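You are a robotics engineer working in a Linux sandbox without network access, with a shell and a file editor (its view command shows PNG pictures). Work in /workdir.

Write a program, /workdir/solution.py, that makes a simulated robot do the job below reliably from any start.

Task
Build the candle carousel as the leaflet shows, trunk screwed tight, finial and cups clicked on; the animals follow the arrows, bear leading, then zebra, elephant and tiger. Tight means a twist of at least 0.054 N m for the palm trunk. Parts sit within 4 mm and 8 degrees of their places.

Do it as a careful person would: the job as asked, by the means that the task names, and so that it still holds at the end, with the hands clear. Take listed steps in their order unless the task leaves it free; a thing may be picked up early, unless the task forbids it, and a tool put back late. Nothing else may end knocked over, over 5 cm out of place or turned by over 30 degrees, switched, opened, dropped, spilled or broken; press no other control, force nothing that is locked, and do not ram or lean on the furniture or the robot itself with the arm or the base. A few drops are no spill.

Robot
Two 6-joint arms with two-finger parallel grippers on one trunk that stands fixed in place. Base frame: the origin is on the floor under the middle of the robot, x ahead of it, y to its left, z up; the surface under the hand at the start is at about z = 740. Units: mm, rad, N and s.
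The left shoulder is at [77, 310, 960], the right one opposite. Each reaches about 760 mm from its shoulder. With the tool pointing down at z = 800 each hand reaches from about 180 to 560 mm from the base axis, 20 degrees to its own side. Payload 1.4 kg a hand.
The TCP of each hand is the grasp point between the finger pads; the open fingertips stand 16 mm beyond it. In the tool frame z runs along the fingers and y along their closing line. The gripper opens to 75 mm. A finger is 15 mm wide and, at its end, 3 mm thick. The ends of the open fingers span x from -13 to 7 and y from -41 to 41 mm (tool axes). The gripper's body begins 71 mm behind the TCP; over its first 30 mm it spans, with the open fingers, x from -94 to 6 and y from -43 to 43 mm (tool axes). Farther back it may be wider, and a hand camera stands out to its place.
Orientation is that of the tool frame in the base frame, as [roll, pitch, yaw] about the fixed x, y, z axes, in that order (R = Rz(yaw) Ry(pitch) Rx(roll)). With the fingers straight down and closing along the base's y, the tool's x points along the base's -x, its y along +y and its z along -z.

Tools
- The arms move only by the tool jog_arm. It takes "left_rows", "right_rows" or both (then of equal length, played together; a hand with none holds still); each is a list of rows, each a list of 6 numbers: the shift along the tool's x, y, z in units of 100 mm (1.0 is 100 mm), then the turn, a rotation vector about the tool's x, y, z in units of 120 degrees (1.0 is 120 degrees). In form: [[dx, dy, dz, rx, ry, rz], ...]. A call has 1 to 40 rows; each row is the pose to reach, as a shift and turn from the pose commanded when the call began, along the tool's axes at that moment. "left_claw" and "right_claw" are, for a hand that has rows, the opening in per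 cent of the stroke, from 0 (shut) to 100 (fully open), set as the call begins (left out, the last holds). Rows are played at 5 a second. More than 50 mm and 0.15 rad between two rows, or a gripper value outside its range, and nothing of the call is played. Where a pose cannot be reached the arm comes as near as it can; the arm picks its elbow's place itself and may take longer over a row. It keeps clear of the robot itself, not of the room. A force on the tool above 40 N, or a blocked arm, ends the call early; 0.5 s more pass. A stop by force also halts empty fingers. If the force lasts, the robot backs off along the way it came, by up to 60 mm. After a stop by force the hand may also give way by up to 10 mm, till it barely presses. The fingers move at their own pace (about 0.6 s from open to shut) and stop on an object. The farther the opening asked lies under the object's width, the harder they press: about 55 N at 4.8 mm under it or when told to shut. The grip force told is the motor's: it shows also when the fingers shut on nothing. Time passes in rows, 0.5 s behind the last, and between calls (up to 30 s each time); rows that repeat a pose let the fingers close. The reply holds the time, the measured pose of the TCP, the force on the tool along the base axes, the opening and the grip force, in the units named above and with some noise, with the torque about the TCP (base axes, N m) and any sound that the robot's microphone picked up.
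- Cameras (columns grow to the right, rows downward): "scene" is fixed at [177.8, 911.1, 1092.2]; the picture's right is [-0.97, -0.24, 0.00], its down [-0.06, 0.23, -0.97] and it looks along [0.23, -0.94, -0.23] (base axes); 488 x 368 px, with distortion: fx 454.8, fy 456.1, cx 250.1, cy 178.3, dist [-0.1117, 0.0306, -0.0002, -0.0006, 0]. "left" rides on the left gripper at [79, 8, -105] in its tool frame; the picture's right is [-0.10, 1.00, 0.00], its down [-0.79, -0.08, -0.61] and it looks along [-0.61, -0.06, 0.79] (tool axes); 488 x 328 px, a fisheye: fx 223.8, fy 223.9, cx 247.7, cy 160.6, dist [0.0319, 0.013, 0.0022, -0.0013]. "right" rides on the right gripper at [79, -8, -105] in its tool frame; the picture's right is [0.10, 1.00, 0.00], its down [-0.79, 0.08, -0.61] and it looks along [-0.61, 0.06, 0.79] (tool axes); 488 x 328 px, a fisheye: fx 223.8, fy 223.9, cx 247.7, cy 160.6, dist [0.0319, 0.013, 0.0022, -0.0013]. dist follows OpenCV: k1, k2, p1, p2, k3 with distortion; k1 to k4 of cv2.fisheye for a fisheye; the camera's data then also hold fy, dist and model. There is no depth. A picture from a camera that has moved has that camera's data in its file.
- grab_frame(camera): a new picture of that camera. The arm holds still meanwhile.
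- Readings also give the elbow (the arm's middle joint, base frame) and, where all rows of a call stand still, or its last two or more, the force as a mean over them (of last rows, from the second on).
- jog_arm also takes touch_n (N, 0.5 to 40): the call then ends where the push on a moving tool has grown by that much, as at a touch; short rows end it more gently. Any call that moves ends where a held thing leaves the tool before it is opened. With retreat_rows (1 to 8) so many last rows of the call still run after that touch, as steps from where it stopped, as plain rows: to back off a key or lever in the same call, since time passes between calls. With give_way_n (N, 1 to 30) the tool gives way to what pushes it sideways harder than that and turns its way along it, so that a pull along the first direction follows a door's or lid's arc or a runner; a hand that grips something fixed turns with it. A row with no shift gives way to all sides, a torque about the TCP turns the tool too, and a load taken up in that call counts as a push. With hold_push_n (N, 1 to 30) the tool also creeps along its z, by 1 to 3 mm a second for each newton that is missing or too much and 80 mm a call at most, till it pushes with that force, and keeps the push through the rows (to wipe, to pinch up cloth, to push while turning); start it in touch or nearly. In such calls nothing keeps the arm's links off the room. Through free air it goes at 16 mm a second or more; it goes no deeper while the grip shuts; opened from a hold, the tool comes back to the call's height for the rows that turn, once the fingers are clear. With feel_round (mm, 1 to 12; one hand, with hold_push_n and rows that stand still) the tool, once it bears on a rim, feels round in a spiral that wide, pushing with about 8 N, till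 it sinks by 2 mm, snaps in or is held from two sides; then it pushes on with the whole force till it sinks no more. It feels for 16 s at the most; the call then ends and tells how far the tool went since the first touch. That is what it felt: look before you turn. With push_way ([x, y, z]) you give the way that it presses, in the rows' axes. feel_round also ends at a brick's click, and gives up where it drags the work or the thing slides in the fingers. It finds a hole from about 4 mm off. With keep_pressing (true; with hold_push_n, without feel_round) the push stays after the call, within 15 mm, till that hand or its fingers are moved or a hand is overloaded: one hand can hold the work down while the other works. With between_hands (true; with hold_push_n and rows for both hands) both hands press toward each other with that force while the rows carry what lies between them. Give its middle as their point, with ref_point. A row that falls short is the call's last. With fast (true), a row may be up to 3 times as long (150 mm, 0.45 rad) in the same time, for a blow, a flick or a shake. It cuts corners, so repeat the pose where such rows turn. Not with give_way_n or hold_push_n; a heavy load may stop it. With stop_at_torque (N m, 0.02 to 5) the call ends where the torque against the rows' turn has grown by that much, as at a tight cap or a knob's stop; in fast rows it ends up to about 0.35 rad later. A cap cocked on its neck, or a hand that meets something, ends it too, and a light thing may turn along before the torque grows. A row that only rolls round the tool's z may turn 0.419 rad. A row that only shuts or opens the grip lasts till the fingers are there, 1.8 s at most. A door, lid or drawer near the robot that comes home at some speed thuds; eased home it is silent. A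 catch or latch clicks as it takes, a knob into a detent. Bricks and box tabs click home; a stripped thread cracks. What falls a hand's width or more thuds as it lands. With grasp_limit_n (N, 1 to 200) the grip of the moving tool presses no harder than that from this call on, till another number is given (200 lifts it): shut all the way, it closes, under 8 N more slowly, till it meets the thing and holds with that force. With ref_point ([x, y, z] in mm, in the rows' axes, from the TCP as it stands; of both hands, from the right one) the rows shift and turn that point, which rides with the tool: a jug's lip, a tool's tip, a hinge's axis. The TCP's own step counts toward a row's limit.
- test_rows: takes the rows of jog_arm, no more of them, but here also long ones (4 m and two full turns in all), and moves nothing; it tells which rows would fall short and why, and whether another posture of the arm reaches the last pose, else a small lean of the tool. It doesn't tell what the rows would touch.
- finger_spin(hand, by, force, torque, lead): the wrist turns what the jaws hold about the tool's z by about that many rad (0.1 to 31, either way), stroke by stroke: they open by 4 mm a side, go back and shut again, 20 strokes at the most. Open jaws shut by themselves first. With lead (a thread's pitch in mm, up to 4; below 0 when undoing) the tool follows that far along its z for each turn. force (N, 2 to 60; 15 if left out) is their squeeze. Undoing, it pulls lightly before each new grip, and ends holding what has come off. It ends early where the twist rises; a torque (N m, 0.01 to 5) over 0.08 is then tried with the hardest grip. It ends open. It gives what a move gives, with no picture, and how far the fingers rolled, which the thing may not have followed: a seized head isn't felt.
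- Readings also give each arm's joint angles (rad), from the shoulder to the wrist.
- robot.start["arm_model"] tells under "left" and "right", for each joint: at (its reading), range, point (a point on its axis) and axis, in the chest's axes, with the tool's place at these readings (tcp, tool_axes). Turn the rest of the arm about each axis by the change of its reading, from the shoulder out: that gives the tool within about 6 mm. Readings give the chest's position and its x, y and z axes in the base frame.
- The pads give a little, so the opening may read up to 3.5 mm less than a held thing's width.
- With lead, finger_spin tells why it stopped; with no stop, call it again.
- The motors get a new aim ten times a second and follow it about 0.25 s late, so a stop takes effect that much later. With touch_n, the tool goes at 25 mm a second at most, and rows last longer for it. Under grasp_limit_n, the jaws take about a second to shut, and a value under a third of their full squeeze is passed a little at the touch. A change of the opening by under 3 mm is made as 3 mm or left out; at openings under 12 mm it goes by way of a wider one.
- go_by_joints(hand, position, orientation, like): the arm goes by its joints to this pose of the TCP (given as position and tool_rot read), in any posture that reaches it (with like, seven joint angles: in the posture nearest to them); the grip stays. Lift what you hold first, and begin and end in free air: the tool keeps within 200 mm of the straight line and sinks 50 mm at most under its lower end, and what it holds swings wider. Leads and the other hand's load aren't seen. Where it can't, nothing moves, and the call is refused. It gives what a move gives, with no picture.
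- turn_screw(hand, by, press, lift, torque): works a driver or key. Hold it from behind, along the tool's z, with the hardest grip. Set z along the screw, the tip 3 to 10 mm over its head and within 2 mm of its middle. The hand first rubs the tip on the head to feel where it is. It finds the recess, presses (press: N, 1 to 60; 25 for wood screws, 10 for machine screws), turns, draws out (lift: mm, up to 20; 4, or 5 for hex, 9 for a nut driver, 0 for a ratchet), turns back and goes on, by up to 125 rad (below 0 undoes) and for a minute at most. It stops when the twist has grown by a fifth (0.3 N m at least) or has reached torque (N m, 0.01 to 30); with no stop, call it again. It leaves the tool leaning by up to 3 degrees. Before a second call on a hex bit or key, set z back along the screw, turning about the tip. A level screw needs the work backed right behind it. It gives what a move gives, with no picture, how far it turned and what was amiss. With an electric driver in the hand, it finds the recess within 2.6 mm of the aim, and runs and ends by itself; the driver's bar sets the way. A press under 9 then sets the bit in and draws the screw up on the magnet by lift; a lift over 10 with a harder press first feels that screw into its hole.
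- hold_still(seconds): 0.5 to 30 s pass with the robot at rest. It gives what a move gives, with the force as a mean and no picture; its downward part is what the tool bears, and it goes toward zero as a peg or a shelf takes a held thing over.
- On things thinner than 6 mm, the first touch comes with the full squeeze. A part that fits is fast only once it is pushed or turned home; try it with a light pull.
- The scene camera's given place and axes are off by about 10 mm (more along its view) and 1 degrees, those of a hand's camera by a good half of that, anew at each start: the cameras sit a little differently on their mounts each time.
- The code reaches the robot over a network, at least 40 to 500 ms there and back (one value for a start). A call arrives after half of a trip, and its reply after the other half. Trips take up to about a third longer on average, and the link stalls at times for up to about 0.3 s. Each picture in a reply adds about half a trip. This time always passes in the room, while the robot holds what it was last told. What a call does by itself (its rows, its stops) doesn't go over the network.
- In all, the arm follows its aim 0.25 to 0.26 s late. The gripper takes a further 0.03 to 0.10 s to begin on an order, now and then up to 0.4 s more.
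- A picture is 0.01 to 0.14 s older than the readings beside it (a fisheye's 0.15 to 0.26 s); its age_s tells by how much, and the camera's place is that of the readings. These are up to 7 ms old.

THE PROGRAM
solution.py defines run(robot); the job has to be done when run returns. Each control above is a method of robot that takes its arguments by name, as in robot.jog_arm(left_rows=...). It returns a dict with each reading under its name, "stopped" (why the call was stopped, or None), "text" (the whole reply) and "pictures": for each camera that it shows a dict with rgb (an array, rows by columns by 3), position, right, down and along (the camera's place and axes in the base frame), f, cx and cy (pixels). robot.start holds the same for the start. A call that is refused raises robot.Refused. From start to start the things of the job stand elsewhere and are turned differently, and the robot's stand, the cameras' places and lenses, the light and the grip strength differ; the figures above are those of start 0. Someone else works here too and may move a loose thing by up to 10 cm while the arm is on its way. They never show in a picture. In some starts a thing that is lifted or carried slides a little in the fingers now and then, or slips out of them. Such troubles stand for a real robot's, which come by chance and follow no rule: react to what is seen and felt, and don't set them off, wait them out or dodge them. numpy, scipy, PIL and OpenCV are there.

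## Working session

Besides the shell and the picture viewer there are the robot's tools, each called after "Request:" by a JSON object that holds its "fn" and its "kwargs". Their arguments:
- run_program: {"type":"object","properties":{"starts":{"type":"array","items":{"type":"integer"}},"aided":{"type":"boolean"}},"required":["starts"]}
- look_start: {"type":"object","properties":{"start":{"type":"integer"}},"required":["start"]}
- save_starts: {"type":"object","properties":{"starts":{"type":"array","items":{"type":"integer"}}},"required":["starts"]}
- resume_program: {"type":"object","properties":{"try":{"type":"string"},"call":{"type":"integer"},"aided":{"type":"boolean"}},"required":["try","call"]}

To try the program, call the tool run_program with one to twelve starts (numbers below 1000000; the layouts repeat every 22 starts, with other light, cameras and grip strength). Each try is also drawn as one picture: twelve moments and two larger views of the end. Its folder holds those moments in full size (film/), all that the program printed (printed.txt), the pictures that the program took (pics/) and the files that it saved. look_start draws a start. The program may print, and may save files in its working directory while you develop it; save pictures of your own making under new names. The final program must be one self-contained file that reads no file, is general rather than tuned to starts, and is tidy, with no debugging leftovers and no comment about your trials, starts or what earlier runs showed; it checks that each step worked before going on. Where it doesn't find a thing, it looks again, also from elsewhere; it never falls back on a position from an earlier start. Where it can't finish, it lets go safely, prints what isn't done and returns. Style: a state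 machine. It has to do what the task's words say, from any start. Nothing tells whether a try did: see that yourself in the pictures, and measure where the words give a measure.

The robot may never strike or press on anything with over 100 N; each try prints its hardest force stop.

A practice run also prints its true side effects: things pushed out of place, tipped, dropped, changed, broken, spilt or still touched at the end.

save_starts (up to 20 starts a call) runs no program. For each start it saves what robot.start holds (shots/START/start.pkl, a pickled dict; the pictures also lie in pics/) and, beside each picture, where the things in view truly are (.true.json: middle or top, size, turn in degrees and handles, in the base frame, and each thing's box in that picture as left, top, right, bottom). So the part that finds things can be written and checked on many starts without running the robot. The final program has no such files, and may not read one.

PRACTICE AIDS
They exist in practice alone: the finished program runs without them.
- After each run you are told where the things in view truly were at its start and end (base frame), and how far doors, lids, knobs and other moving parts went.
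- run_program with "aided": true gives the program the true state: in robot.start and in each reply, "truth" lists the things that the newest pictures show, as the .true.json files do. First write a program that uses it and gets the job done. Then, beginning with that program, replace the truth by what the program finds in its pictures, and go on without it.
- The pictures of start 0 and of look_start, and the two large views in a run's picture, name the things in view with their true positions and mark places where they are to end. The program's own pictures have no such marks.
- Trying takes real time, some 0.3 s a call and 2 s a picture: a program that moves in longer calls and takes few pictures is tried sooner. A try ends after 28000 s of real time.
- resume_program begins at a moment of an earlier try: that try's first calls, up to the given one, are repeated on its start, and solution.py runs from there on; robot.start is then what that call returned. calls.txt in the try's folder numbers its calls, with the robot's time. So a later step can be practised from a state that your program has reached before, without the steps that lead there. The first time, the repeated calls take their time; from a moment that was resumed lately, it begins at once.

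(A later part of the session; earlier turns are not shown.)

```bash
cd /workdir && cat src/h_plan.py src/j_stock.py
```

```text
# ------------------------------------------------- planning grips and moves

SPINS = rot_z(np.radians(np.arange(0, 360, 10)))
PAD_POINTS = np.array([(0, 0, 3), (0, 0, 7), (1.5, 0, 11)])   # where the pads may meet a part, in the tool's axes
PICK_SLACK, DROP_SLACK = 14.0, 8.0   # how much wider than a part the fingers stand, mm
LIFTS = (0, 25)                      # the heights over a loose part at which the hand needs room, mm
EXTRA_MOVE = 6.0                     # the cost of setting a part down on the way
AWKWARD = 8.0                        # a part that costs more to pick is first brought nearer
TRAIL = 153.0                        # the towed base swivels about a point this far behind the cup, mm

# The leaflet's steps, and how many parts each takes.
STEPS = {"collar": 1, "turntable": 1, **dict.fromkeys(ANIMALS, 1), "trunk": 1, "crown": 1, "fan": 1, "finial": 1,
         "cup": 4, "candle": 4}

# Where a part is gripped: heights over its underside, and its width there.
GRIPS = {"collar": ((9, 12), 20), "turntable": ((25,), 20), "trunk": ((60, 50, 38), 17.5), "crown": ((16.5, 19), 16),
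         "fan": ((21, 24), 22), "finial": ((15.5,), 20.5), "cup": ((23, 26), 17.5), "candle": ((43, 31), 13),
         **{name: ((24,), 13) for name in ANIMALS}}

# The thing that takes a part, how high over its underside, how far the part goes down from its first touch,
# and how much of that it may slide by itself.
FITS = {"collar": ("base", BASE_TOP, 42, 30), "turntable": ("base", 34, 26, 12),
        **{name: ("turntable", POCKET_FLOOR, 7, 0) for name in ANIMALS},
        "trunk": ("turntable", 34, 9, 4), "crown": ("trunk", 70, 60, 45), "fan": ("trunk", 92, 38, 24),
        "finial": ("fan", 29, 9, 1), "cup": ("base", BASE_TOP, 9, 2), "candle": ("cup", 14, 16, 5)}


class Seat:
    """The place of a part on the thing that takes it."""

    def __init__(self, name, host, offset=(0, 0, 0), yaw=0.0):
        self.name, self.host, self.yaw, self.cost = name, host, yaw, 0.0
        _, height, self.depth, self.slide = FITS[name]
        self.position = height * UP + offset
        self.lifts = self.slide, self.depth + 14

    def thing(self, host=None):
        host = host or self.host
        return Thing(self.name, host.point(self.position), rot_z(host.yaw() + self.yaw))


def pocket(name, turntable, angle):
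    """An animal's seat; it faces anticlockwise, as the arrows do."""
    return Seat(name, turntable, POCKET_RADIUS * heading(angle), angle + np.pi / 2)


def free_seats(room, name):
    """The seats that the next part of some name may take."""
    hosts = [thing for thing in room.carousel() if thing.name == FITS[name][0]]
    if name == "turntable":
        return [Seat(name, base, yaw=bearing(base.position - SHOULDER["right"]) + np.pi / 4 - base.yaw()) for base in hosts]
    if name in ANIMALS:
        placed = [thing for thing in room.carousel() if thing.name in ANIMALS]
        angles = [bearing(other.seat.position) + (ANIMALS.index(other.name) - ANIMALS.index(name)) * np.pi / 2 for other in placed]
        return [pocket(name, hosts[0], angle) for angle in angles[:1] or QUARTERS]
    offsets = STUD_RADIUS * heading(QUARTERS + np.pi / 4) if name == "cup" else np.zeros((1, 3))
    seats = [Seat(name, host, offset) for host in hosts for offset in offsets]
    return [seat for seat in seats
            if all(norm(seat.thing().position - other.position) > 20 for other in room.named(name) if other.seat)]


class Holds:
    """Ways to hold a part: its places and axes in the tool's axes, its width, and how poor each way is."""

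    def __init__(self, name, positions, axes, widths, costs, spins=SPINS):
        self.name, self.positions, self.axes, self.widths, self.costs = name, positions, axes, widths, costs
        self.spins = spins[:1] if name in ANIMALS else spins

    @classmethod
    @cache
    def of(cls, name):
        """The usual holds, square to the part."""
        heights, width = GRIPS[name]
        rows = [(pad - height * tool_axes(spin, pitch)[2], tool_axes(spin, pitch).T, width,
                 0.8 * k + (pad[2] / 8) ** 2 + 0.8 * (pitch - 0.2) ** 2)
                for k, height in enumerate(heights) for spin in ((0, np.pi) if name in ANIMALS else (0,))
                for pitch in np.radians(np.arange(-175, 181, 5)) for pad in PAD_POINTS]
        holds, balls = cls(name, *map(np.array, zip(*rows))), hand_balls("right", width + 5)
        gaps = SHAPES[name].distance(((balls[:, :3] - holds.positions[:, None]) @ holds.axes - UP).reshape(-1, 3))
        return holds.only((gaps.reshape(len(rows), -1) > balls[:, 3] * 1.2).all(1))

    @classmethod
    def stretched(cls, room, part, skip=()):
        """The best holds by the fingers' very ends, askew or from end to end if need be, for a part that is hard to reach."""
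        (height, *_), width = GRIPS[part.name]
        yaw, lean, roll = np.radians(np.mgrid[-90:91:6, 7:68:3, -48:49:8].reshape(3, -1))
        tools = tool_axes(yaw, lean) @ rot_z(roll)
        closing, middle = np.abs(tools[:, :, 1] @ part.axes), part.shape.box.mean(0)
        if part.name in ANIMALS:
            grips = [([x, 0, height + 3], np.arccos(closing[:, 1]) / 0.35, abs(x) / 9) for x in (-9, 0, 9)]
            grips += [([middle[0], 0, height + 2], np.arccos(closing[:, 0]) / 0.2, 0.0)]
        elif abs(part.axes[2, 2]) < 0.7 and part.shape.height < 35:
            grips = [(middle, np.abs(tools[:, 2, 1]) / 0.4, 0.0)]
        else:
            grips = [([0, 0, height + 3], np.arcsin(closing[:, 2]) / 0.6, 0.0)]
        skin, rows = np.vstack([solid.skin(2.5) for solid in part.shape.solids]), []
        for point, askew, cost in grips:
            for pad in np.vstack([PAD_POINTS[1:], PAD_POINTS[-1] + [[0, -4, 0], [0, 4, 0]]]):
                reached = np.any([arm.solve(part.point(point) - tools @ pad, tools)[1] for arm in room.arms], 0)
                for row in np.flatnonzero(reached & (askew < 1)):
                    axes = tools[row].T @ part.axes
                    x, y, z = (pad * [1, 0, 1] + (skin - point) @ axes.T).T
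                    between = y[(z < 16) & (x < FINGER_FRONT) & (x > np.interp(-z, -FINGER[:, 0], FINGER[:, 1]))]
                    rows.append((pad - axes @ point - [0, (between.min() + between.max()) / 2, 0], axes,
                                 max(width, 3 * np.ceil(np.ptp(between) / 3)),
                                 cost + (pad[2] / 8) ** 2 + abs(pad[1]) + 8 * askew[row] ** 2 + 0.3 * max(np.ptp(between) - width, 0)))
        if not rows:
            raise Trouble(f"the {part.name} is out of reach")
        holds = cls(part.name, *map(np.array, zip(*rows)), SPINS[:1])
        costs = np.full(len(rows), np.inf)
        for chunk in np.array_split(np.argsort(holds.costs), len(rows) // 1000 + 1):
            if np.isfinite(costs).sum() < 100:
                costs[chunk] = holds.only(chunk).rate(room, part, PICK_SLACK, LIFTS, skip).min(0)
        return holds.only(np.argsort(costs)[:30], SPINS)

    def only(self, rows, spins=None):
        return Holds(self.name, self.positions[rows], self.axes[rows], self.widths[rows], self.costs[rows],
                     self.spins if spins is None else spins)

    @classmethod
    def single(cls, held, spins=SPINS):
        return cls(held.name, held.position[None], held.axes[None], np.array([held.width]), np.zeros(1), spins)

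    def thing(self, row):
        held = Thing(self.name, self.positions[row], self.axes[row])
        held.width = self.widths[row]
        return held

    def options(self, room, arm, thing, slack, lifts, skip=(), push=0.0):
        """For each hold and each turn about the part's axis: the cost, place and axes of the hand."""
        tools = (thing.axes @ self.spins)[None] @ self.axes.mT[:, None]
        places = thing.position - np.matvec(tools, self.positions[:, None])
        costs = np.where((tools[..., 2, 2] < 0.1) & (tools[..., 2, 0] < 0.75) & (np.abs(tools[..., 2, 1]) < 0.6),
                         10 * tools[..., 2, 1] ** 2 + self.costs[:, None] / 2, np.inf)
        for width in np.unique(self.widths):
            for lift in lifts:
                left = np.isfinite(costs) & (self.widths == width)[:, None]
                costs[left] += room.rate(arm, places[left] + lift * UP, tools[left], width + slack, skip,
                                         push * (lift == lifts[0])) / len(lifts)
        return costs, places, tools

    def rate(self, room, thing, slack, lifts, skip=(), push=0.0):
        """For each arm and hold the cost of having the part at a place, and at heights over it."""
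        return np.array([self.options(room, arm, thing, slack, lifts, skip, push)[0].min(1) for arm in room.arms])


def rests_for(room, part, attitudes=None):
    """Poses in which a part can be set down on the table; unless attitudes are given, upright or on the way there."""
    upright = part.axes[2, 2]
    attitudes = attitudes or [np.eye(3)] + ([] if upright > 0.9 else [part.axes] if upright > -0.7 else [rot_y(np.pi / 2)])
    return [resting(part.name, spot, rot_z(yaw) @ axes) for spot in room.free_spots(part) for axes in attitudes
            for yaw in (np.arange(7) * 2 * np.pi / 7 if part.name in ANIMALS or axes[2, 2] < 0.9 else [0.0])]


def shunning(holds, shunned):
    """Extra costs for the holds that resemble those that have failed."""
    costs = np.zeros((len(SIDES), len(holds.axes)))
    for side, held in shunned:
        costs[SIDES.index(side)] += 3 * np.exp(-(norm(turn_between(holds.axes, held.axes[None])) / 0.25) ** 2)
    return costs


def plan_transfer(room, part, seats, shunned):
    """The first move of the best way to bring a part to one of some seats, over rests on the table if need be.

    Gives the part, the arm, the hold and where the part is to go.
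    """
    holds = Holds.of(part.name)
    start = holds.rate(room, part, PICK_SLACK, LIFTS) + shunning(holds, shunned)
    if start.min() > AWKWARD and part not in room.fetched:
        return plan_fetch(room, part, shunned)
    stops = list(seats)
    costs = [holds.rate(room, seat.thing(), DROP_SLACK, seat.lifts, [part]) + seat.cost for seat in seats]
    onward = np.min(costs, 0)
    if (start + onward).min() > start.min() + onward.min() + EXTRA_MOVE:
        rests = rests_for(room, part)
        at_rest = np.array([holds.rate(room, rest, PICK_SLACK, LIFTS, [part]) for rest in rests])
        for _ in range(2):
            to_go = (at_rest + onward).min((1, 2)) + EXTRA_MOVE
            onward = np.minimum(onward, (at_rest + to_go[:, None, None]).min(0))
        stops += rests
        costs += list(at_rest + to_go[:, None, None])
    total = start + np.array(costs)
    stop, side, row = np.unravel_index(total.argmin(), total.shape)
    trace("plan", part.name, part.position, total.min(), "start", start[side, row], SIDES[side], yp(holds.axes[row].T), holds.positions[row], "->", stops[stop].thing().position if stop < len(seats) else ("rest", stops[stop].position))
    if not np.isfinite(total.min()):
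        raise Trouble(f"no hand can bring the {part.name} to its place")
    return part, room.arms[side], holds.thing(row), stops[stop]


def plan_fetch(room, part, shunned, waiting=()):
    """The move that brings a part, as it rests, to a handy spot; or the same for a loose part that is in its way."""
    holds = Holds.stretched(room, part)
    start = holds.rate(room, part, PICK_SLACK, LIFTS) + shunning(holds, shunned)
    if not np.isfinite(start.min()):
        return plan_fetch(room, in_the_way(room, part, waiting), shunned, (*waiting, part))
    rests = rests_for(room, part, [part.axes if abs(part.axes[2, 2]) < 0.9 else np.diag(np.sign([1, *part.axes[[2, 2], 2]]))])
    total = np.array([start + holds.rate(room, rest, DROP_SLACK, LIFTS, [part]) for rest in rests])
    for stop in np.argsort(total.min((1, 2)))[:8]:
        total[stop] += Holds.of(part.name).rate(room, rests[stop], PICK_SLACK, LIFTS, [part]).min() - 100
    stop, side, row = np.unravel_index(total.argmin(), total.shape)
    trace("fetch", part.name, part.position, total.min() + 100, "start", start[side, row], SIDES[side], "width", holds.widths[row], "hold", holds.costs[row], "->", rests[stop].position)
    if not np.isfinite(total.min()):
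        raise Trouble(f"no hand can bring the {part.name} nearer")
    return part, room.arms[side], holds.thing(row), rests[stop]


def in_the_way(room, part, waiting):
    """A loose part that keeps the hands from another; tall ones are moved only if nothing else helps."""
    loose = [thing for thing in room.things if thing.name in STEPS and not thing.seat and thing not in (part, *waiting)]
    for movable in ([thing for thing in loose if thing.shape.height < 50], loose):
        holds = Holds.stretched(room, part, movable)
        if np.isfinite(holds.rate(room, part, PICK_SLACK, LIFTS, movable).min()):
            near = [thing for thing in movable if norm(thing.position - part.position) < 260]
            return max(near, key=lambda thing: holds.only([0]).rate(room, part, PICK_SLACK, LIFTS, set(movable) - {thing}).min())
    raise Trouble(f"no hand can get at the {part.name}")


def stranded(room):
    """A loose part that the finished palm would make hard to get at, or None."""
    base = room.named("base")[0]
    palm = [Thing(name, base.position + height * UP) for name, height in (("trunk", 68), ("crown", 138), ("fan", 160), ("finial", 189))]
    later = Room(room.arms)
    later.things, later.clutter = [thing for thing in room.things if thing.name != "trunk"] + palm, room.clutter
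    for part in room.things:
        if part.name in ("crown", "fan", "finial", "cup") and not part.seat and part not in room.fetched:
            if Holds.of(part.name).rate(later, part, PICK_SLACK, LIFTS).min() > AWKWARD - 3:
                before, after = (Holds.stretched(r, part).rate(r, part, PICK_SLACK, LIFTS).min() for r in (room, later))
                if before + 1 < after:
                    return part
    return None


def price_pockets(room, seats):
    """Charges each of the bear's seats with the trouble that the animals behind it will then give."""
    for k, name in enumerate(ANIMALS[1:], 1):
        for animal in room.named(name):
            holds = Holds.of(name)
            start = holds.rate(room, animal, PICK_SLACK, LIFTS)
            for seat in seats:
                behind = pocket(name, seat.host, bearing(seat.position) - k * np.pi / 2)
                seat.cost += min((start + holds.rate(room, behind.thing(), DROP_SLACK, behind.lifts)).min(), EXTRA_MOVE + 4)


def plan_grip(room, part, push, shunned):
    """The arm and the hold that suit best for pushing down on a seated part."""
    holds = Holds.of(part.name)
    costs = holds.rate(room, part, DROP_SLACK, (0, 14), push=push) + shunning(holds, shunned)
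    side, row = np.unravel_index(costs.argmin(), costs.shape)
    trace("grip plan", part.name, costs.min(), SIDES[side], yp(holds.axes[row].T), holds.positions[row])
    if not np.isfinite(costs.min()):
        raise Trouble(f"no hand can push on the {part.name}")
    return room.arms[side], holds.thing(row)


def plan_strokes(room, trunk, push):
    """The arm, the hold, the hand's first axes and the angle of the longest clockwise stroke about the trunk."""
    holds = Holds.of("trunk")
    costs, _, tools = map(np.array, zip(*(holds.options(room, arm, trunk, PICK_SLACK, (0,), push=push) for arm in room.arms)))
    costs[:, np.abs(holds.axes[:, 2, 2]) < 0.75] = np.inf
    for steps in (11, 8, 5):
        along = sum(np.roll(costs, k, 2) for k in range(steps + 1))
        best = side, row, _ = np.unravel_index(along.argmin(), along.shape)
        if np.isfinite(along[best]):
            trace("strokes", SIDES[side], yp(tools[best]), holds.positions[row], steps, along[best] / (steps + 1))
            return room.arms[side], holds.thing(row), tools[best], steps * 2 * np.pi / len(SPINS)
    raise Trouble("no hand has room to turn the trunk")


def plan_tow(room, base):
    """The clicked cup and the free shift by which the base is best drawn into handy range."""
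    cups = [cup for cup in room.named("cup") if cup.fast]
    ways, lengths = heading(np.radians(np.arange(160, 270, 10))), np.arange(0, 150, 10.0)
    places = base.position + ways[:, None] * lengths[:, None]
    leeway = room.leeway(places[:, :, None] + 98 * heading(np.arange(36) * np.pi / 18), room.carousel()).min(2)
    free = np.logical_and.accumulate(leeway > np.minimum(leeway[:, :1] - 3, 25), 1)
    askew = np.array([np.arccos(ways @ unit((cup.position - base.position) * [1, 1, 0])) for cup in cups])
    costs = np.where(free, np.maximum(range_of(places) - HANDY_RANGE, 0), np.inf) + lengths * (0.2 + askew[..., None] ** 2)
    cup, way, length = np.unravel_index(costs.argmin(), costs.shape)
    return cups[cup], ways[way] * lengths[length]


def towed(base, cup, shift):
    """Where the base gets to when a cup on it is drawn along a straight line."""
    lead = bearing(cup.position - base.position)
    askew = wrap(lead - bearing(shift))
    swing = rot_z(2 * np.arctan(np.tan(askew / 2) * np.exp(-norm(shift) / TRAIL)) - askew)
    return base.moved(cup.position + shift + swing @ (base.position - cup.position), swing @ base.axes)

# ------------------------------------------------- keeping track of things

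GOOD_MATCH = 0.45
BIG_THINGS = (["base", "rack"], ["turntable"], ["fan", "crown"])
SMALL_THINGS = (["trunk"] + ["candle"] * 4, [*ANIMALS, "collar", "finial"] + ["cup"] * 4)
HOST_DOUBT = {"base": doubt(2, 0.03, 0.6), "turntable": doubt(1.5, 0.08, 0.6), "trunk": doubt(1.5, 0, 0.6, 0.006)}
PROUD = {"trunk": 4.0, "finial": 1.0, "cup": 2.0}   # the parts that get fastened, and how high they stand until then


class Lost(Trouble):
    """A thing is not where it was thought to be."""

    def __init__(self, thing):
        super().__init__(f"the {thing.name} is not where it was")
        self.thing = thing


def others(room, thing):
    """All that could hide a thing."""
    return [other for other in room.things if other is not thing] + [arm.load() for arm in room.arms if arm.held]


def sight(room, thing, shots):
    """Where some pictures show a thing that should be near its known place, or None."""
    if thing in room.carousel():
        due = thing.moved(thing.position + UP * (not thing.fast) * PROUD.get(thing.name, 0))
        prior = HOST_DOUBT.get(thing.name, doubt(1.5, 0, 0.7))
        guesses = [(due, prior), (due, 9 * prior)]
    else:
        spin = 0.0 if is_round(thing.name, thing.axes) else 0.05
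        guesses = [(thing, doubt(2.5, spin, 0.6, 0.03 * (thing.axes[2, 2] < 0.999))), (thing, doubt(4, 3 * spin, 2, 0.15))]
        if thing.name in ANIMALS:
            guesses += [(thing.moved(thing.point([shift, 0, 0]), thing.axes @ rot_z(np.pi)), guesses[0][1]) for shift in (0, 5)]
    seen = best_fit(guesses, shots, others(room, thing))
    trace("sight", thing.name, seen.position, "moved", seen.position - thing.position, np.degrees(turn_between(thing.axes, seen.axes)), seen.match, overlap(seen, shots))
    return seen if seen.match > GOOD_MATCH and (thing in room.carousel() or overlap(seen, shots) > 0.15) else None


def relocate(room, thing, shots):
    """Takes note of where some pictures show a thing, and gives that pose."""
    seen = sight(room, thing, shots)
    if seen is None:
        raise Lost(thing)
    room.correct(thing, seen)
    return seen


def sight_on_seat(room, part, seat, shots):
    """The pose in which some pictures show a part on or over a seat, or None, and whether it sits well there."""
    due = seat.thing(relocate(room, seat.host, shots))
    proud = (not part.fast) * PROUD.get(part.name, 0)
    spin = 0.0 if is_round(part.name, due.axes) else 0.1
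    guesses = [(due.moved(due.position + proud * UP), doubt(0.7, spin / 2, 1.0, 0.008))]
    guesses += [(due.moved(due.position + height * UP), doubt(2.5, spin, 4, 0.1)) for height in np.arange(3, seat.depth + 4, 9)]
    seen = best_fit(guesses, shots, others(room, part))
    offset, twist = seen.position - due.position, turn_between(due.axes, seen.axes) * [1, 1, part.name in ANIMALS]
    trace("on seat", part.name, offset, np.degrees(twist), seen.match, "evidence", seen.evidence)
    if seen.match < GOOD_MATCH:
        return None, False
    return seen, norm(offset[:2]) < 3 and offset[2] < 2.7 + proud and norm(twist) < 0.11


def follow_turntable(room, shots):
    """Takes note of how far the turntable has turned, going by its animals' paints, and gives that angle."""
    turntable, angles = room.named("turntable")[0], np.radians(np.arange(-180, 180, 2))
    scores = np.zeros(len(angles))
    for animal in room.carousel():
        if animal.name in ANIMALS[1:]:
            body = animal.point([[x, 0, z] for x in (-12, -6, 0, 6, 11) for z in (23, 28)]) - turntable.position
            scores += votes(shots, turntable.position + body @ rot_z(angles).mT)[PAINTS_OF[animal.name][0]].mean(1)
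    angle = angles[ndimage.gaussian_filter1d(scores, 4, mode="wrap").argmax()] if scores.max() > 0.2 else 0.0
    room.correct(turntable, turntable.moved(axes=rot_z(angle) @ turntable.axes))
    trace("turntable turned", np.degrees(angle), scores.max())
    return angle


def take_stock(room, chart, groups, rise=0.5):
    """Adds the missing things that a chart shows, and follows those that it shows to have moved."""
    def is_gone(thing):
        shots = nearest_shots(chart.shots, thing.middle(), 4)
        return chart.covers(thing.middle()) and len(shots) > 1 and sight(room, thing, shots) is None

    for group in groups:
        gone = [thing for thing in room.things if thing.name in group and thing not in room.carousel() and is_gone(thing)]
        known = [thing for thing in room.things if thing not in gone]
        wanted = list((Counter(group) - Counter(thing.name for thing in known)).elements())
        for seen in chart.find(wanted, known, rise) if wanted else ():
            trace("found", seen.name, seen.position, seen.axes[:, 2], seen.match, seen.score)
            room.things.append(seen)
            if len(room.named(seen.name)) > group.count(seen.name):
                room.things.remove(next(thing for thing in room.named(seen.name) if thing in gone))
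```

```bash
cd /workdir && cat src/k_hand.py
```

```text
# ------------------------------------------------------ picking and placing

PECKS = np.array([[0, 0, 0], [0, 0, 0]] + [radius * heading(2.4 * k) for k, radius in enumerate(np.linspace(1.0, 2.5, 6))])
FRESH_GRIP = np.diag([0.8, 0.4, 0.8, 0.01, 0.03, 0.01]) ** 2   # doubts about a held part, in the tool's axes
STEADY_GRIP = np.diag([0.5, 0.3, 0.5, 0.01, 0.02, 0.01]) ** 2
SLID_GRIP = np.diag([3.0, 0.4, 3.0, 0.02, 0.2, 0.02]) ** 2


def is_empty(arm, held):
    """Whether the fingers stand too close to have a part between them."""
    return arm.width < GRIPS[held.name][1] - 6


class Hand:
    """The moves of one arm with the parts."""

    def __init__(self, arm, room):
        self.arm, self.room = arm, room

    def go(self, position, axes, opening=None):
        """Goes to a pose by a free way, with the fingers no wider on the way than they need be."""
        arm = self.arm
        goal, reached = arm.solve(position, axes)
        if not reached:
            raise Trouble(f"the {arm.side} hand cannot reach {np.round(position)}")
        if opening is not None and opening < arm.width - 3:
            arm.grip(opening)
        path = Route(self.room, arm, goal, max(arm.width, opening or 0)).path()
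        arm.follow(path, learn=len(path) < 12)
        if opening is not None and opening > arm.width + 3:
            arm.grip(opening)

    def park(self):
        if norm(self.arm.tcp - PARK[self.arm.side]) > 30:
            self.go(PARK[self.arm.side], PARK_AXES)
            self.arm.anchor()

    def side_views(self, position, axes, opening=None):
        """Yields pictures from both sides of a pose, as far as there is room."""
        arm = self.arm
        across = unit(axes[:, 1] * [1, 1, 0])
        across = across if across @ (arm.tcp - position) > 0 else -across
        inward = unit((SHOULDER[arm.side] - position) * [1, 1, 0])
        steps = [[side, up, pull] for side in (45, 30) for up in (30, 55, 10) for pull in (0, 35)]
        for way in (across, -across):
            places = position + steps @ np.array([way, UP, inward])
            joints, usable = arm.solve(places, axes[None])
            usable &= self.room.clear(arm, joints, opening or arm.width, arm.held, margin=8)
            if usable.any():
                self.go(places[usable.argmax()], axes, opening)
                yield arm.look()

    def views(self, position, axes, opening=None):
        """Pictures from both sides of a pose, and then from the pose itself."""
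        shots = list(self.side_views(position, axes, opening))
        self.go(position, axes, opening)
        return shots + [self.arm.look()]

    def views_of(self, target, count):
        """Pictures of a point from farther off and from several sides."""
        shots = []
        for position, axes in self.room.viewpoints(self.arm, target, count):
            self.go(position, axes, WIDE_OPEN)
            shots.append(self.arm.look())
        return shots

    def pose_for(self, held, thing, slack, lifts, spins=SPINS):
        """The handiest pose in which the hand has a part, held so, at a place."""
        costs, places, tools = (a[0] for a in Holds.single(held, spins).options(self.room, self.arm, thing, slack, lifts))
        if not np.isfinite(costs.min()):
            raise Trouble(f"no room for the {self.arm.side} hand at the {thing.name}")
        return places[costs.argmin()], tools[costs.argmin()]

    def look_in_hand(self, shot, prior):
        """Finds how the held part sits in the fingers."""
        held, to_room = self.arm.held, np.kron(np.eye(2), shot.tool)
        due = held.moved(shot.tcp + shot.tool @ held.position, shot.tool @ held.axes)
        seen = best_fit([(due, to_room @ p @ to_room.T) for p in (prior, SLID_GRIP)], [shot], pivot=shot.tcp + 6 * shot.tool[:, 2])
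        trace("in hand", self.arm.width, (seen.position - due.position) @ shot.tool, np.degrees(turn_between(due.axes, seen.axes)) @ shot.tool, seen.match)
        shot.held = due  # DBG
        if seen.match > GOOD_MATCH:
            held.take(seen.moved((seen.position - shot.tcp) @ shot.tool, shot.tool.T @ seen.axes))

    def close_on(self, held, opening):
        """Shuts the fingers, and makes sure that they have met the part."""
        self.arm.grip(0)
        if is_empty(self.arm, held) or self.arm.width > held.width + 3:
            width = self.arm.width
            self.arm.grip(opening)
            raise Trouble(f"the fingers shut to {width:.0f} mm on the {held.name}")

    def grasp(self, part, held, slack, lifts, spins=SPINS):
        """Looks at a part from near by and grips it; notes in held how it then sits, and gives its pose as seen."""
        arm, opening = self.arm, held.width + slack
        position, axes = self.pose_for(held, part, slack, lifts, spins)
        seen = relocate(self.room, part, self.views(position + lifts[-1] * UP, axes, opening))
        position, axes = self.pose_for(held, part, slack, lifts, spins)
        position = position + seen.position - part.position
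        if norm(turn_between(axes, arm.goal[1])) > 0.1 or norm((position - arm.tcp)[:2]) > 6:
            self.go(position + lifts[-1] * UP, axes)
        arm.glide(position + 12 * UP, axes)
        arm.glide(position)
        arm.settle(0.8)
        tcp, tool = arm.tcp, arm.tool
        self.close_on(held, opening)
        trace("gripped", part.name, tcp - position, arm.width, arm.tcp - tcp, yp(tool))
        planned = axes.T @ part.axes
        held.position = held.position + ((seen.position - tcp) @ tool - held.position) * [1, 0, 1]
        held.axes = rot_y(turn_between(planned, tool.T @ part.axes)[1]) @ planned
        return seen

    def pick(self, part, held):
        arm = self.arm
        self.grasp(part, held, PICK_SLACK, LIFTS)
        arm.held = held
        self.room.things.remove(part)
        arm.glide(arm.tcp + LIFTS[-1] * UP, pace=8)
        self.look_in_hand(arm.look(), FRESH_GRIP)

    def release(self):
        """Lets go of the held part, and gives it at its place in the room."""
        arm = self.arm
        arm.relax()
        part, opening, arm.held = arm.load(), arm.held.width + DROP_SLACK, None
        self.room.things.append(part)
        arm.grip(opening)
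        return part

    def set_down(self, rest):
        """Sets the held part on the table, and gives it there."""
        arm = self.arm
        position, axes = self.pose_for(arm.held, rest, DROP_SLACK, LIFTS)
        rest = rest.moved(axes=axes @ arm.held.axes)
        self.go(position + LIFTS[-1] * UP, axes)
        self.look_in_hand(arm.look(), STEADY_GRIP)
        position, axes = self.pose_for(arm.held, rest, DROP_SLACK, LIFTS, SPINS[:1])
        arm.glide(position + 8 * UP, axes)
        arm.glide(position - 0.5 * UP, pace=4)
        part = self.release()
        part.take(rest.moved(np.r_[part.position[:2], rest.position[2]]))
        arm.glide(position + LIFTS[-1] * UP)
        return part

    def insert(self, seat):
        """Brings the held part over its seat, tries it there till it goes in, and lowers it as far as the hand has room."""
        arm, need = self.arm, min(seat.depth - seat.slide, 8)
        spins = rot_z(QUARTERS) if seat.name == "turntable" else SPINS
        for offset in PECKS:
            position, axes = self.pose_for(arm.held, seat.thing(), DROP_SLACK, seat.lifts, spins)
            spin = seat.thing().axes.T @ axes @ arm.held.axes
            shots = self.views(position + seat.lifts[-1] * UP, axes)
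            host = relocate(self.room, seat.host, shots)
            self.look_in_hand(shots[-1], STEADY_GRIP)
            planned, axes = axes, seat.thing(host).axes @ spin @ arm.held.axes.T
            if norm(turn_between(planned, axes)) > 0.12:
                continue
            touch = host.point(seat.position + seat.depth * UP) - axes @ arm.held.position + offset
            arm.glide(touch + 9 * UP, axes)
            arm.glide(touch + 3 * UP, pace=6)
            arm.settle(0.6)
            before = arm.tcp - touch  # DBG
            arm.glide(touch - (need + 2) * UP, pace=4, learn=False)
            trace("peck", seat.name, yp(axes), offset, before, "to", arm.tcp - touch, arm.force, "IN" if touch[2] - arm.tcp[2] > need / 2 + 0.5 else "MISS")
            if touch[2] - arm.tcp[2] > need / 2 + 0.5:
                return self.lower(touch[2] - seat.depth)
            arm.glide(touch + 14 * UP, pace=6, learn=False)
        raise Trouble(f"the {seat.name} does not go in")

    def lower(self, height):
        """Goes straight down toward a height, as far as the hand has room."""
        arm = self.arm
        start = np.r_[arm.tcp[:2], arm.goal[0][2]]
        if start[2] > height + 1:
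            places = np.linspace(start, np.r_[start[:2], height], int((start[2] - height) / 5) + 2)[1:]
            path, free = arm.solve(places, arm.goal[1][None])
            free = np.logical_and.accumulate(free & self.room.clear(arm, path, arm.held.width + DROP_SLACK))
            if free.any():
                arm.follow(path[free], learn=False)
            trace("lowered to", arm.tcp[2] - height, arm.force)

    def swivel(self, centre, angle, push=0.0):
        """Turns the hand about an upright axis."""
        position, axes = self.arm.goal
        swings = rot_z(np.linspace(0, angle, int(abs(angle) / 0.11) + 2))
        self.arm.follow(self.arm.solve(centre + swings @ (position - centre), swings @ axes)[0], push, learn=False)

    def leave(self, part, opening):
        """Opens, rises from a seated part, and gives pictures of it."""
        arm = self.arm
        if arm.width < opening - 3:
            arm.relax()
            arm.grip(opening)
        rise = max(part.seat.lifts[-1] - max(arm.tcp[2] - part.position[2] - GRIPS[part.name][0][0], 0), 12)
        arm.glide(arm.tcp + rise * UP, pace=10)
        return [arm.look(), *self.side_views(*arm.goal)]
```

```bash
cd /workdir && cat src/m_main.py src/x_debug.py
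```

```text
# ------------------------------------------------------------ the state machine

CLICK_PUSHES = {"finial": (22.0, 28.0, 32.0), "cup": (27.0, 34.0, 34.0)}   # N
RUNNING_PUSH = 7.0    # N; keeps the turntable still while the trunk's thread runs
TIGHT_PUSH = 24.0     # N; under it the turntable turns along only at a twist of some 0.09 N m
PATIENCE = 12         # attempts at one step

# The left hand's poses for the survey (x, y, z, and yaw, pitch and roll in degrees); the right hand mirrors them.
TOUR = np.array([(290, 330, 960, 0, -12, 0), (420, 330, 950, 0, 0, 0), (550, 320, 950, 0, 22, 0), (520, 200, 960, -20, 30, 25),
                 (400, 230, 950, -80, 5, 0), (300, 130, 950, -30, -5, 0), (430, 110, 960, -25, 8, -20), (550, 100, 960, -20, 42, 0),
                 (420, 170, 950, 30, 18, 15), (370, 170, 960, 70, 5, -10), (330, 270, 1000, 0, 30, -25),
                 (300, 20, 1000, -35, 25, 20), (400, 0, 980, -60, 35, 0), (470, 260, 1090, 0, 35, 0)], float)
TABLE_LOW, TABLE_HIGH = np.array([140.0, -600]), np.array([800.0, 300])
SEARCH_SPOTS = np.array([(x, y, TABLE) for y in (-390, -220, -20, 150) for x in (290, 450, 620)])


class Builder:
    """Each state is a method that gives the next state; any trouble leads to recover."""

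    def __init__(self, robot):
        self.link = Link(robot)
        self.room = Room(self.link.arms)
        self.hands = {arm.side: Hand(arm, self.room) for arm in self.link.arms}
        self.hand = self.hands["right"]   # the one at work
        self.part = self.held = self.target = self.trouble = None
        self.last_seen, self.shunned, self.attempts, self.inspections = None, [], 0, 0

    def run(self):
        state = self.survey
        while state:
            try:
                state = state()
            except Trouble as trouble:
                print(f"{state.__name__}: {trouble}")
                self.trouble, self.attempts = trouble, self.attempts + 1
                state = self.recover if self.attempts < PATIENCE else self.finish

    def put_to_work(self, side):
        if self.hand is not self.hands[side]:
            self.hand.park()
        self.hand = self.hands[side]
        return self.hand

    def look_at(self, point, count):
        return self.put_to_work("left" if point[1] > 0 else "right").views_of(point, count)

    def step_done(self):
        self.shunned, self.attempts = [], 0
        return self.choose

    def survey(self):
        """Pictures the table with both hands, calibrates the arms by these pictures and finds the things."""
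        room, shots = self.room, []
        calibrations = [arm.calibration for arm in room.arms]
        for arm in room.arms:
            arm.anchor()
            arm.swing(PARK[arm.side], PARK_AXES)
        for arm, mirror in zip(room.arms, (-1, 1)):
            for pose in TOUR * [1, mirror, 1, mirror, 1, mirror]:
                arm.swing(pose[:3], tool_axes(*np.radians(pose[3:])))
                shots.append(arm.look())
            arm.swing(PARK[arm.side], PARK_AXES)
        calibrate(shots, calibrations)
        for calibration in calibrations:
            calibration.table_hue = table_hue([shot for shot in shots if shot.side == calibration.side])
        room.things = []
        take_stock(room, Chart(shots, TABLE_LOW, TABLE_HIGH), BIG_THINGS, rise=3)
        if not (room.named("base") and room.named("rack")):
            raise Trouble("the base or the rack is not in sight")
        level_by(room.things, shots, calibrations)
        take_stock(room, Chart(shots, TABLE_LOW, TABLE_HIGH), SMALL_THINGS)
        refit_all(room.things, shots, 2.5)
        level_by(room.things, shots, calibrations)
        room.clutter = Clutter(shots, room.things)
        for arm in room.arms:
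            arm.locate()
            arm.anchor()
        return self.step_done()

    def choose(self):
        """Takes up the first of the leaflet's steps that is not done."""
        room, base = self.room, self.room.named("base")[0]
        if self.attempts >= PATIENCE:
            return self.finish
        for name, count in STEPS.items():
            seated = [part for part in room.named(name) if part.seat]
            loose = [part for part in room.named(name) if not part.seat]
            self.part = next((part for part in seated if name in PROUD and not part.fast), None)
            if self.part:
                return self.screw if name == "trunk" else self.click
            if len(seated) < count:
                if name == "cup" and len(seated) >= 2 and range_of(base.position) > FAR_RANGE and norm(plan_tow(room, base)[1]):
                    return self.tow
                if len(seated) + len(loose) < count and (self.last_seen is not None or not loose):
                    return self.search
                self.part = min(loose, key=lambda part: norm(part.position - base.position))
                return self.plan
        return self.inspect

    def plan(self):
        """Settles the next move; before the palm goes up, parts that it would hem in are brought forward."""
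        room, seats = self.room, free_seats(self.room, self.part.name)
        if self.part.name == "bear" and len(seats) > 1:
            price_pockets(room, seats)
        early = self.part.name == "trunk" and self.attempts < PATIENCE / 2 and stranded(room)
        self.part, arm, self.held, self.target = (plan_fetch(room, early, self.shunned) if early
                                                  else plan_transfer(room, self.part, seats, self.shunned))
        self.put_to_work(arm.side)
        return self.pick

    def pick(self):
        self.hand.pick(self.part, self.held)
        return self.insert if isinstance(self.target, Seat) else self.set_down

    def set_down(self):
        self.room.fetched.append(self.hand.set_down(self.target))
        self.held, self.attempts = None, self.attempts + 1
        return self.choose

    def insert(self):
        clicks = self.link.clicks
        self.hand.insert(self.target)
        self.part = self.hand.release()
        self.seat_part(self.target)
        self.part.fast = self.link.clicks > clicks and self.part.name in CLICK_PUSHES
        return self.verify

    def seat_part(self, seat):
        part = self.part
        if part.name == "turntable":
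            seat.yaw = part.yaw() - seat.host.yaw()
        if part.name == "fan":
            part.shape = FAN_ON_ROD
        part.seat = seat
        part.take(seat.thing())

    def unseat(self, part, seen):
        """Takes a part that does not sit well for a loose one, or for missing if it was not seen."""
        part.seat, part.fast, part.shape = None, False, SHAPES[part.name]
        if seen is None:
            raise Lost(part)
        part.take(seen)
        raise Trouble(f"the {part.name} does not sit well")

    def verify(self):
        """Lets go of a seated part and sees that it sits well, looking twice if need be."""
        part = self.part
        shots = self.hand.leave(part, self.held.width + DROP_SLACK)
        seen, sits = sight_on_seat(self.room, part, part.seat, shots)
        if not sits:
            seen, sits = sight_on_seat(self.room, part, part.seat, self.hand.views_of(part.middle(), 4))
        if not sits:
            self.unseat(part, seen)
        self.held = None
        return self.step_done()

    def click(self):
        """Grips a seated cup or finial anew and pushes it down till it is heard to click."""
        pushes = CLICK_PUSHES[self.part.name]
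        arm, self.held = plan_grip(self.room, self.part, pushes[-1], self.shunned)
        self.put_to_work(arm.side).grasp(self.part, self.held, DROP_SLACK, (0, 14))
        clicks = self.link.clicks
        for push in pushes:
            arm.follow(np.tile(arm.true_joints, (5, 1)), push)
            trace("pushed", push, arm.tcp - arm.goal[0], arm.force, self.link.clicks - clicks)
            if self.link.clicks > clicks:
                self.part.fast = True
                return self.verify
        raise Trouble(f"the {self.part.name} does not click")

    def screw(self):
        """Runs the trunk down, stroke by stroke, then turns on under a hard push till the turntable goes along."""
        arm, self.held, axes, angle = plan_strokes(self.room, self.part, TIGHT_PUSH)
        hand, opening = self.put_to_work(arm.side), self.held.width + PICK_SLACK
        centre = hand.grasp(self.part, self.held, PICK_SLACK, LIFTS, (self.part.axes.T @ axes @ self.held.axes)[None]).position
        push = RUNNING_PUSH
        for _ in range(int(14 * np.pi / angle)):
            follow_turntable(self.room, [arm.look()])
            hand.swivel(centre, -angle, push)
            arm.grip(opening)
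            hand.swivel(centre, angle)
            went_along = follow_turntable(self.room, [arm.look()]) < -angle / 2
            if went_along and push == TIGHT_PUSH:
                self.part.fast = True
                return self.verify
            push = TIGHT_PUSH if went_along else push
            arm.settle(1.0, 1)
            hand.close_on(self.held, opening)
        raise Trouble("the trunk does not get tight")

    def tow(self):
        """Draws the carousel nearer by a clicked cup, so that the far studs come within reach."""
        room, base = self.room, self.room.named("base")[0]
        self.attempts += 1
        self.part, shift = plan_tow(room, base)
        arm, self.held = plan_grip(room, self.part, 0.0, self.shunned)
        hand = self.put_to_work(arm.side)
        hand.grasp(self.part, self.held, DROP_SLACK, (0, 14))
        start, path = arm.tcp, arm.line(arm.tcp + shift, arm.goal[1], 6)
        free = np.logical_and.accumulate(room.clear(arm, path, arm.width + DROP_SLACK, skip=room.carousel()))
        if not free.any():
            raise Trouble("no room to draw the carousel nearer")
        arm.follow(path[free], learn=False)
        arm.relax()
        trace("towed", shift, arm.tcp - start, free.mean())
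        room.correct(base, towed(base, self.part, (arm.tcp - start) * [1, 1, 0]))
        relocate(room, base, hand.leave(self.part, self.held.width + DROP_SLACK))
        self.held = None
        return self.choose

    def search(self):
        """Looks for what is missing: around the place where it was last seen, else all over the table."""
        room, place, self.last_seen = self.room, self.last_seen, None
        count = len(room.things)
        if place is not None:
            spot = np.r_[place[:2], TABLE + 10]
            take_stock(room, Chart(self.look_at(spot, 4), spot[:2] - 170, spot[:2] + 170), BIG_THINGS + SMALL_THINGS)
        else:
            shots = [shot for spot in SEARCH_SPOTS for shot in self.look_at(spot, 2 + self.attempts % 2)]
            take_stock(room, Chart(shots, TABLE_LOW, TABLE_HIGH), BIG_THINGS + SMALL_THINGS)
            self.attempts += 3 * (len(room.things) == count)
        return self.choose

    def find_carousel(self):
        """Finds the base anew, and how far the turntable has turned."""
        room, base = self.room, self.room.named("base")[0]
        shots = self.look_at(base.point([0, 0, 40]), 5)
        loose = [thing for thing in room.things if thing not in room.carousel()]
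        seen = sight(room, base, shots) or next(iter(Chart(shots, base.position[:2] - 230, base.position[:2] + 230).find(["base"], loose)), None)
        if seen is None:
            raise Lost(base)
        room.correct(base, seen.moved(axes=rot_z(base.yaw() + wrap(seen.yaw() - base.yaw(), np.pi / 2))))
        for turntable in room.named("turntable"):
            if turntable.seat:
                follow_turntable(room, shots)
                guesses = [(turntable.moved(axes=rot_z(angle) @ turntable.axes), doubt(1, 0.1, 0.6)) for angle in (0, -0.3, 0.3, -0.6, 0.6)]
                room.correct(turntable, best_fit(guesses, shots, others(room, turntable)))
        return self.choose

    def recover(self):
        """Frees the hand after a trouble, and takes note of what has gone astray."""
        room, arm, lost = self.room, self.hand.arm, getattr(self.trouble, "thing", None)
        if room.clutter is None:
            return self.survey
        self.link.call("hold_still", seconds=0.5)
        if self.held and not lost:
            self.shunned.append((arm.side, self.held))
        if arm.held and is_empty(arm, arm.held):
            print(f"the {arm.held.name} has slipped out of the fingers")
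            part, arm.held = arm.load(), None
            if isinstance(self.target, Seat) and norm((part.position - self.target.thing().position)[:2]) < 8:
                self.part = part
                room.things.append(part)
                self.seat_part(self.target)
                return self.verify
            self.last_seen = part.middle()
        self.free_hand()
        self.held = None
        if lost in room.carousel():
            return self.find_carousel
        if lost in room.things:
            room.things.remove(lost)
            self.last_seen = lost.middle()
        return self.choose

    def free_hand(self):
        """Sets a held part down where that is easiest, or opens the fingers."""
        room, arm = self.room, self.hand.arm
        if arm.held:
            rests = rests_for(room, self.part) + [self.part]
            costs = [Holds.single(arm.held).options(room, arm, rest, DROP_SLACK, LIFTS)[0].min()
                     + norm(rest.position - arm.tcp) / 100 + 5 * (rest.axes[2, 2] < 0.9) for rest in rests]
            self.hand.set_down(rests[np.argmin(costs)])
        elif self.held and arm.width < self.held.width + 3:
            arm.relax()
            arm.grip(self.held.width + DROP_SLACK)

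    def inspect(self):
        """Looks the finished carousel over."""
        room = self.room
        self.inspections += 1
        if self.inspections > 3:
            return self.finish
        shots = self.look_at(room.named("base")[0].point([0, 0, 70]), 5)
        relocate(room, room.named("base")[0], shots)
        for part in room.carousel():
            if part.name in ("cup", "candle", "finial", "fan"):
                sight_on_seat(room, part, part.seat, shots)
        return self.finish

    def finish(self):
        """Takes the hands clear, and tells what is left undone."""
        for step in (self.free_hand, self.hand.park) if self.room.clutter else ():
            try:
                step()
            except Trouble as trouble:
                print(f"finish: {trouble}")
        done = Counter(part.name for part in self.room.things if part.seat and (part.fast or part.name not in PROUD))
        undone = Counter(STEPS) - done
        print("not done: " + ", ".join(undone.elements()) if undone else "the carousel is built")


def run(robot):
    Builder(robot).run()


# ---- debugging harness
import pickle,time,os,json,traceback,sys
np.set_printoptions(precision=1,suppress=True,linewidth=220)
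class X: calls=0; truth={}; all=None; log=None; shots=[]; B=None; t=0; state=''
def trace(*w):
    if X.log: print('  %d'%X.calls,*[('%.2f'%x if isinstance(x,float) else x) for x in w],file=X.log,flush=True)
_print=print
def print(*w,**k):
    _print(*w,**k)
    if not k and X.log: _print('!! %d'%X.calls,*w,file=X.log,flush=True)
def yp(R): return '%d/%d'%(np.degrees(bearing(np.cross(R[:,1],UP))),np.degrees(np.arctan2(-R[2,0],-R[2,2])))
class Spy:
    def __init__(s,robot): s.r=robot; s.start=robot.start; s.Refused=robot.Refused
    def __getattr__(s,name):
        def f(**kw):
            r=getattr(s.r,name)(**kw); X.calls+=1; X.t=r.get('t',X.t)
            if r.get('truth'): X.all=r['truth']
            if r.get('stopped') or r.get('heard') or 'out of reach' in r.get('text',''): trace('CALL',name,r.get('stopped'),r.get('heard'),[l for l in r['text'].split('\n') if 'reach' in l])
            return r
        return f
_look=Arm.look
def look(a):
    sh=_look(a); sh.call=X.calls; sh.truth=X.all; sh.state=X.state; sh.held=a.load() if a.held else None; sh.pic=len(X.shots)
    X.shots.append(dict(side=sh.side,joints=sh.joints,width=sh.width,tag=X.state,call=X.calls,truth=X.all,slack=sh.slack,held=flat(sh.held) if sh.held else None,things=[(t.name,t.position,t.axes) for t in X.B.room.things])); np.save('s%03d.npy'%X.calls,sh.rgb); return sh
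Arm.look=look
def flat(t,things=()):
    d={k:v for k,v in vars(t).items() if k not in('shape','seat')}
    if t.seat: d['seat']={**vars(t.seat),'host':things.index(t.seat.host)}
    return d
def unflat(ds):
    T=[Thing(d['name'],d['position']) for d in ds]
    for t,d in zip(T,ds):
        vars(t).update(d)
        if d.get('seat'):
            t.seat=Seat.__new__(Seat); vars(t.seat).update(d['seat']); t.seat.host=T[d['seat']['host']]
            if t.name=='fan': t.shape=FAN_ON_ROD
    return T
def dump(B):
    room=B.room
    pickle.dump(dict(calls=X.calls,things=[flat(t,room.things) for t in room.things],clutter=(room.clutter.heights,room.clutter.front),side=B.hand.arm.side,last_seen=B.last_seen,
        arms=[{k:(vars(v) if k=='calibration' else v) for k,v in vars(a).items() if k not in('link','held')} for a in room.arms]),open('m%d.pkl'%X.calls,'wb'))
def restore(room,d):
    room.things=unflat(d['things']); C=room.clutter=Clutter.__new__(Clutter); C.heights,C.front=d['clutter']
    zs=np.arange(C.CORNER[2],C.END[2],C.CELL); C.field=np.float32(ndimage.distance_transform_edt(zs-TABLE>C.heights[...,None])-0.5)*C.CELL
    for a,v in zip(room.arms,d['arms']): v=dict(v); vars(a.calibration).update(v.pop('calibration')); vars(a).update(v)
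def run(robot):
    X.log=open('log.txt','w'); B=X.B=Builder(Spy(robot)); opt=json.load(open('/workdir/opt.json')); t0=time.process_time()
    def spy(name):
        f=getattr(B,name)
        def g():
            X.state=name
            if name=='choose':
                dump(B)
                if opt.get('until') and sum(bool(p.seat) and (p.fast or p.name not in PROUD) for p in B.room.things)>=opt['until']: return None
            else: _print('%d t%.0f cpu%.0f'%(X.calls,X.t,time.process_time()-t0),name.upper(),B.part.name if B.part else '',file=X.log,flush=True)
            return f()
        g.__name__=name; setattr(B,name,g)
    for n in 'survey choose plan pick set_down insert verify click screw tow search find_carousel recover inspect finish'.split(): spy(n)
    if robot.start['t']>5:
        d=pickle.load(open('/workdir/runs/%s.pkl'%opt['resume'],'rb')); restore(B.room,d); X.calls=d['calls']; B.hand=B.hands[d['side']]; B.last_seen=d['last_seen']; B.survey=B.choose
    try: B.run()
    except Exception: _print(traceback.format_exc(),file=X.log); raise
    finally:
        pickle.dump((X.shots,{a.side:vars(a.calibration) for a in B.room.arms}),open('shots2.pkl','wb')); trace('END t%.0f cpu%.0f'%(X.t,time.process_time()-t0))
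```

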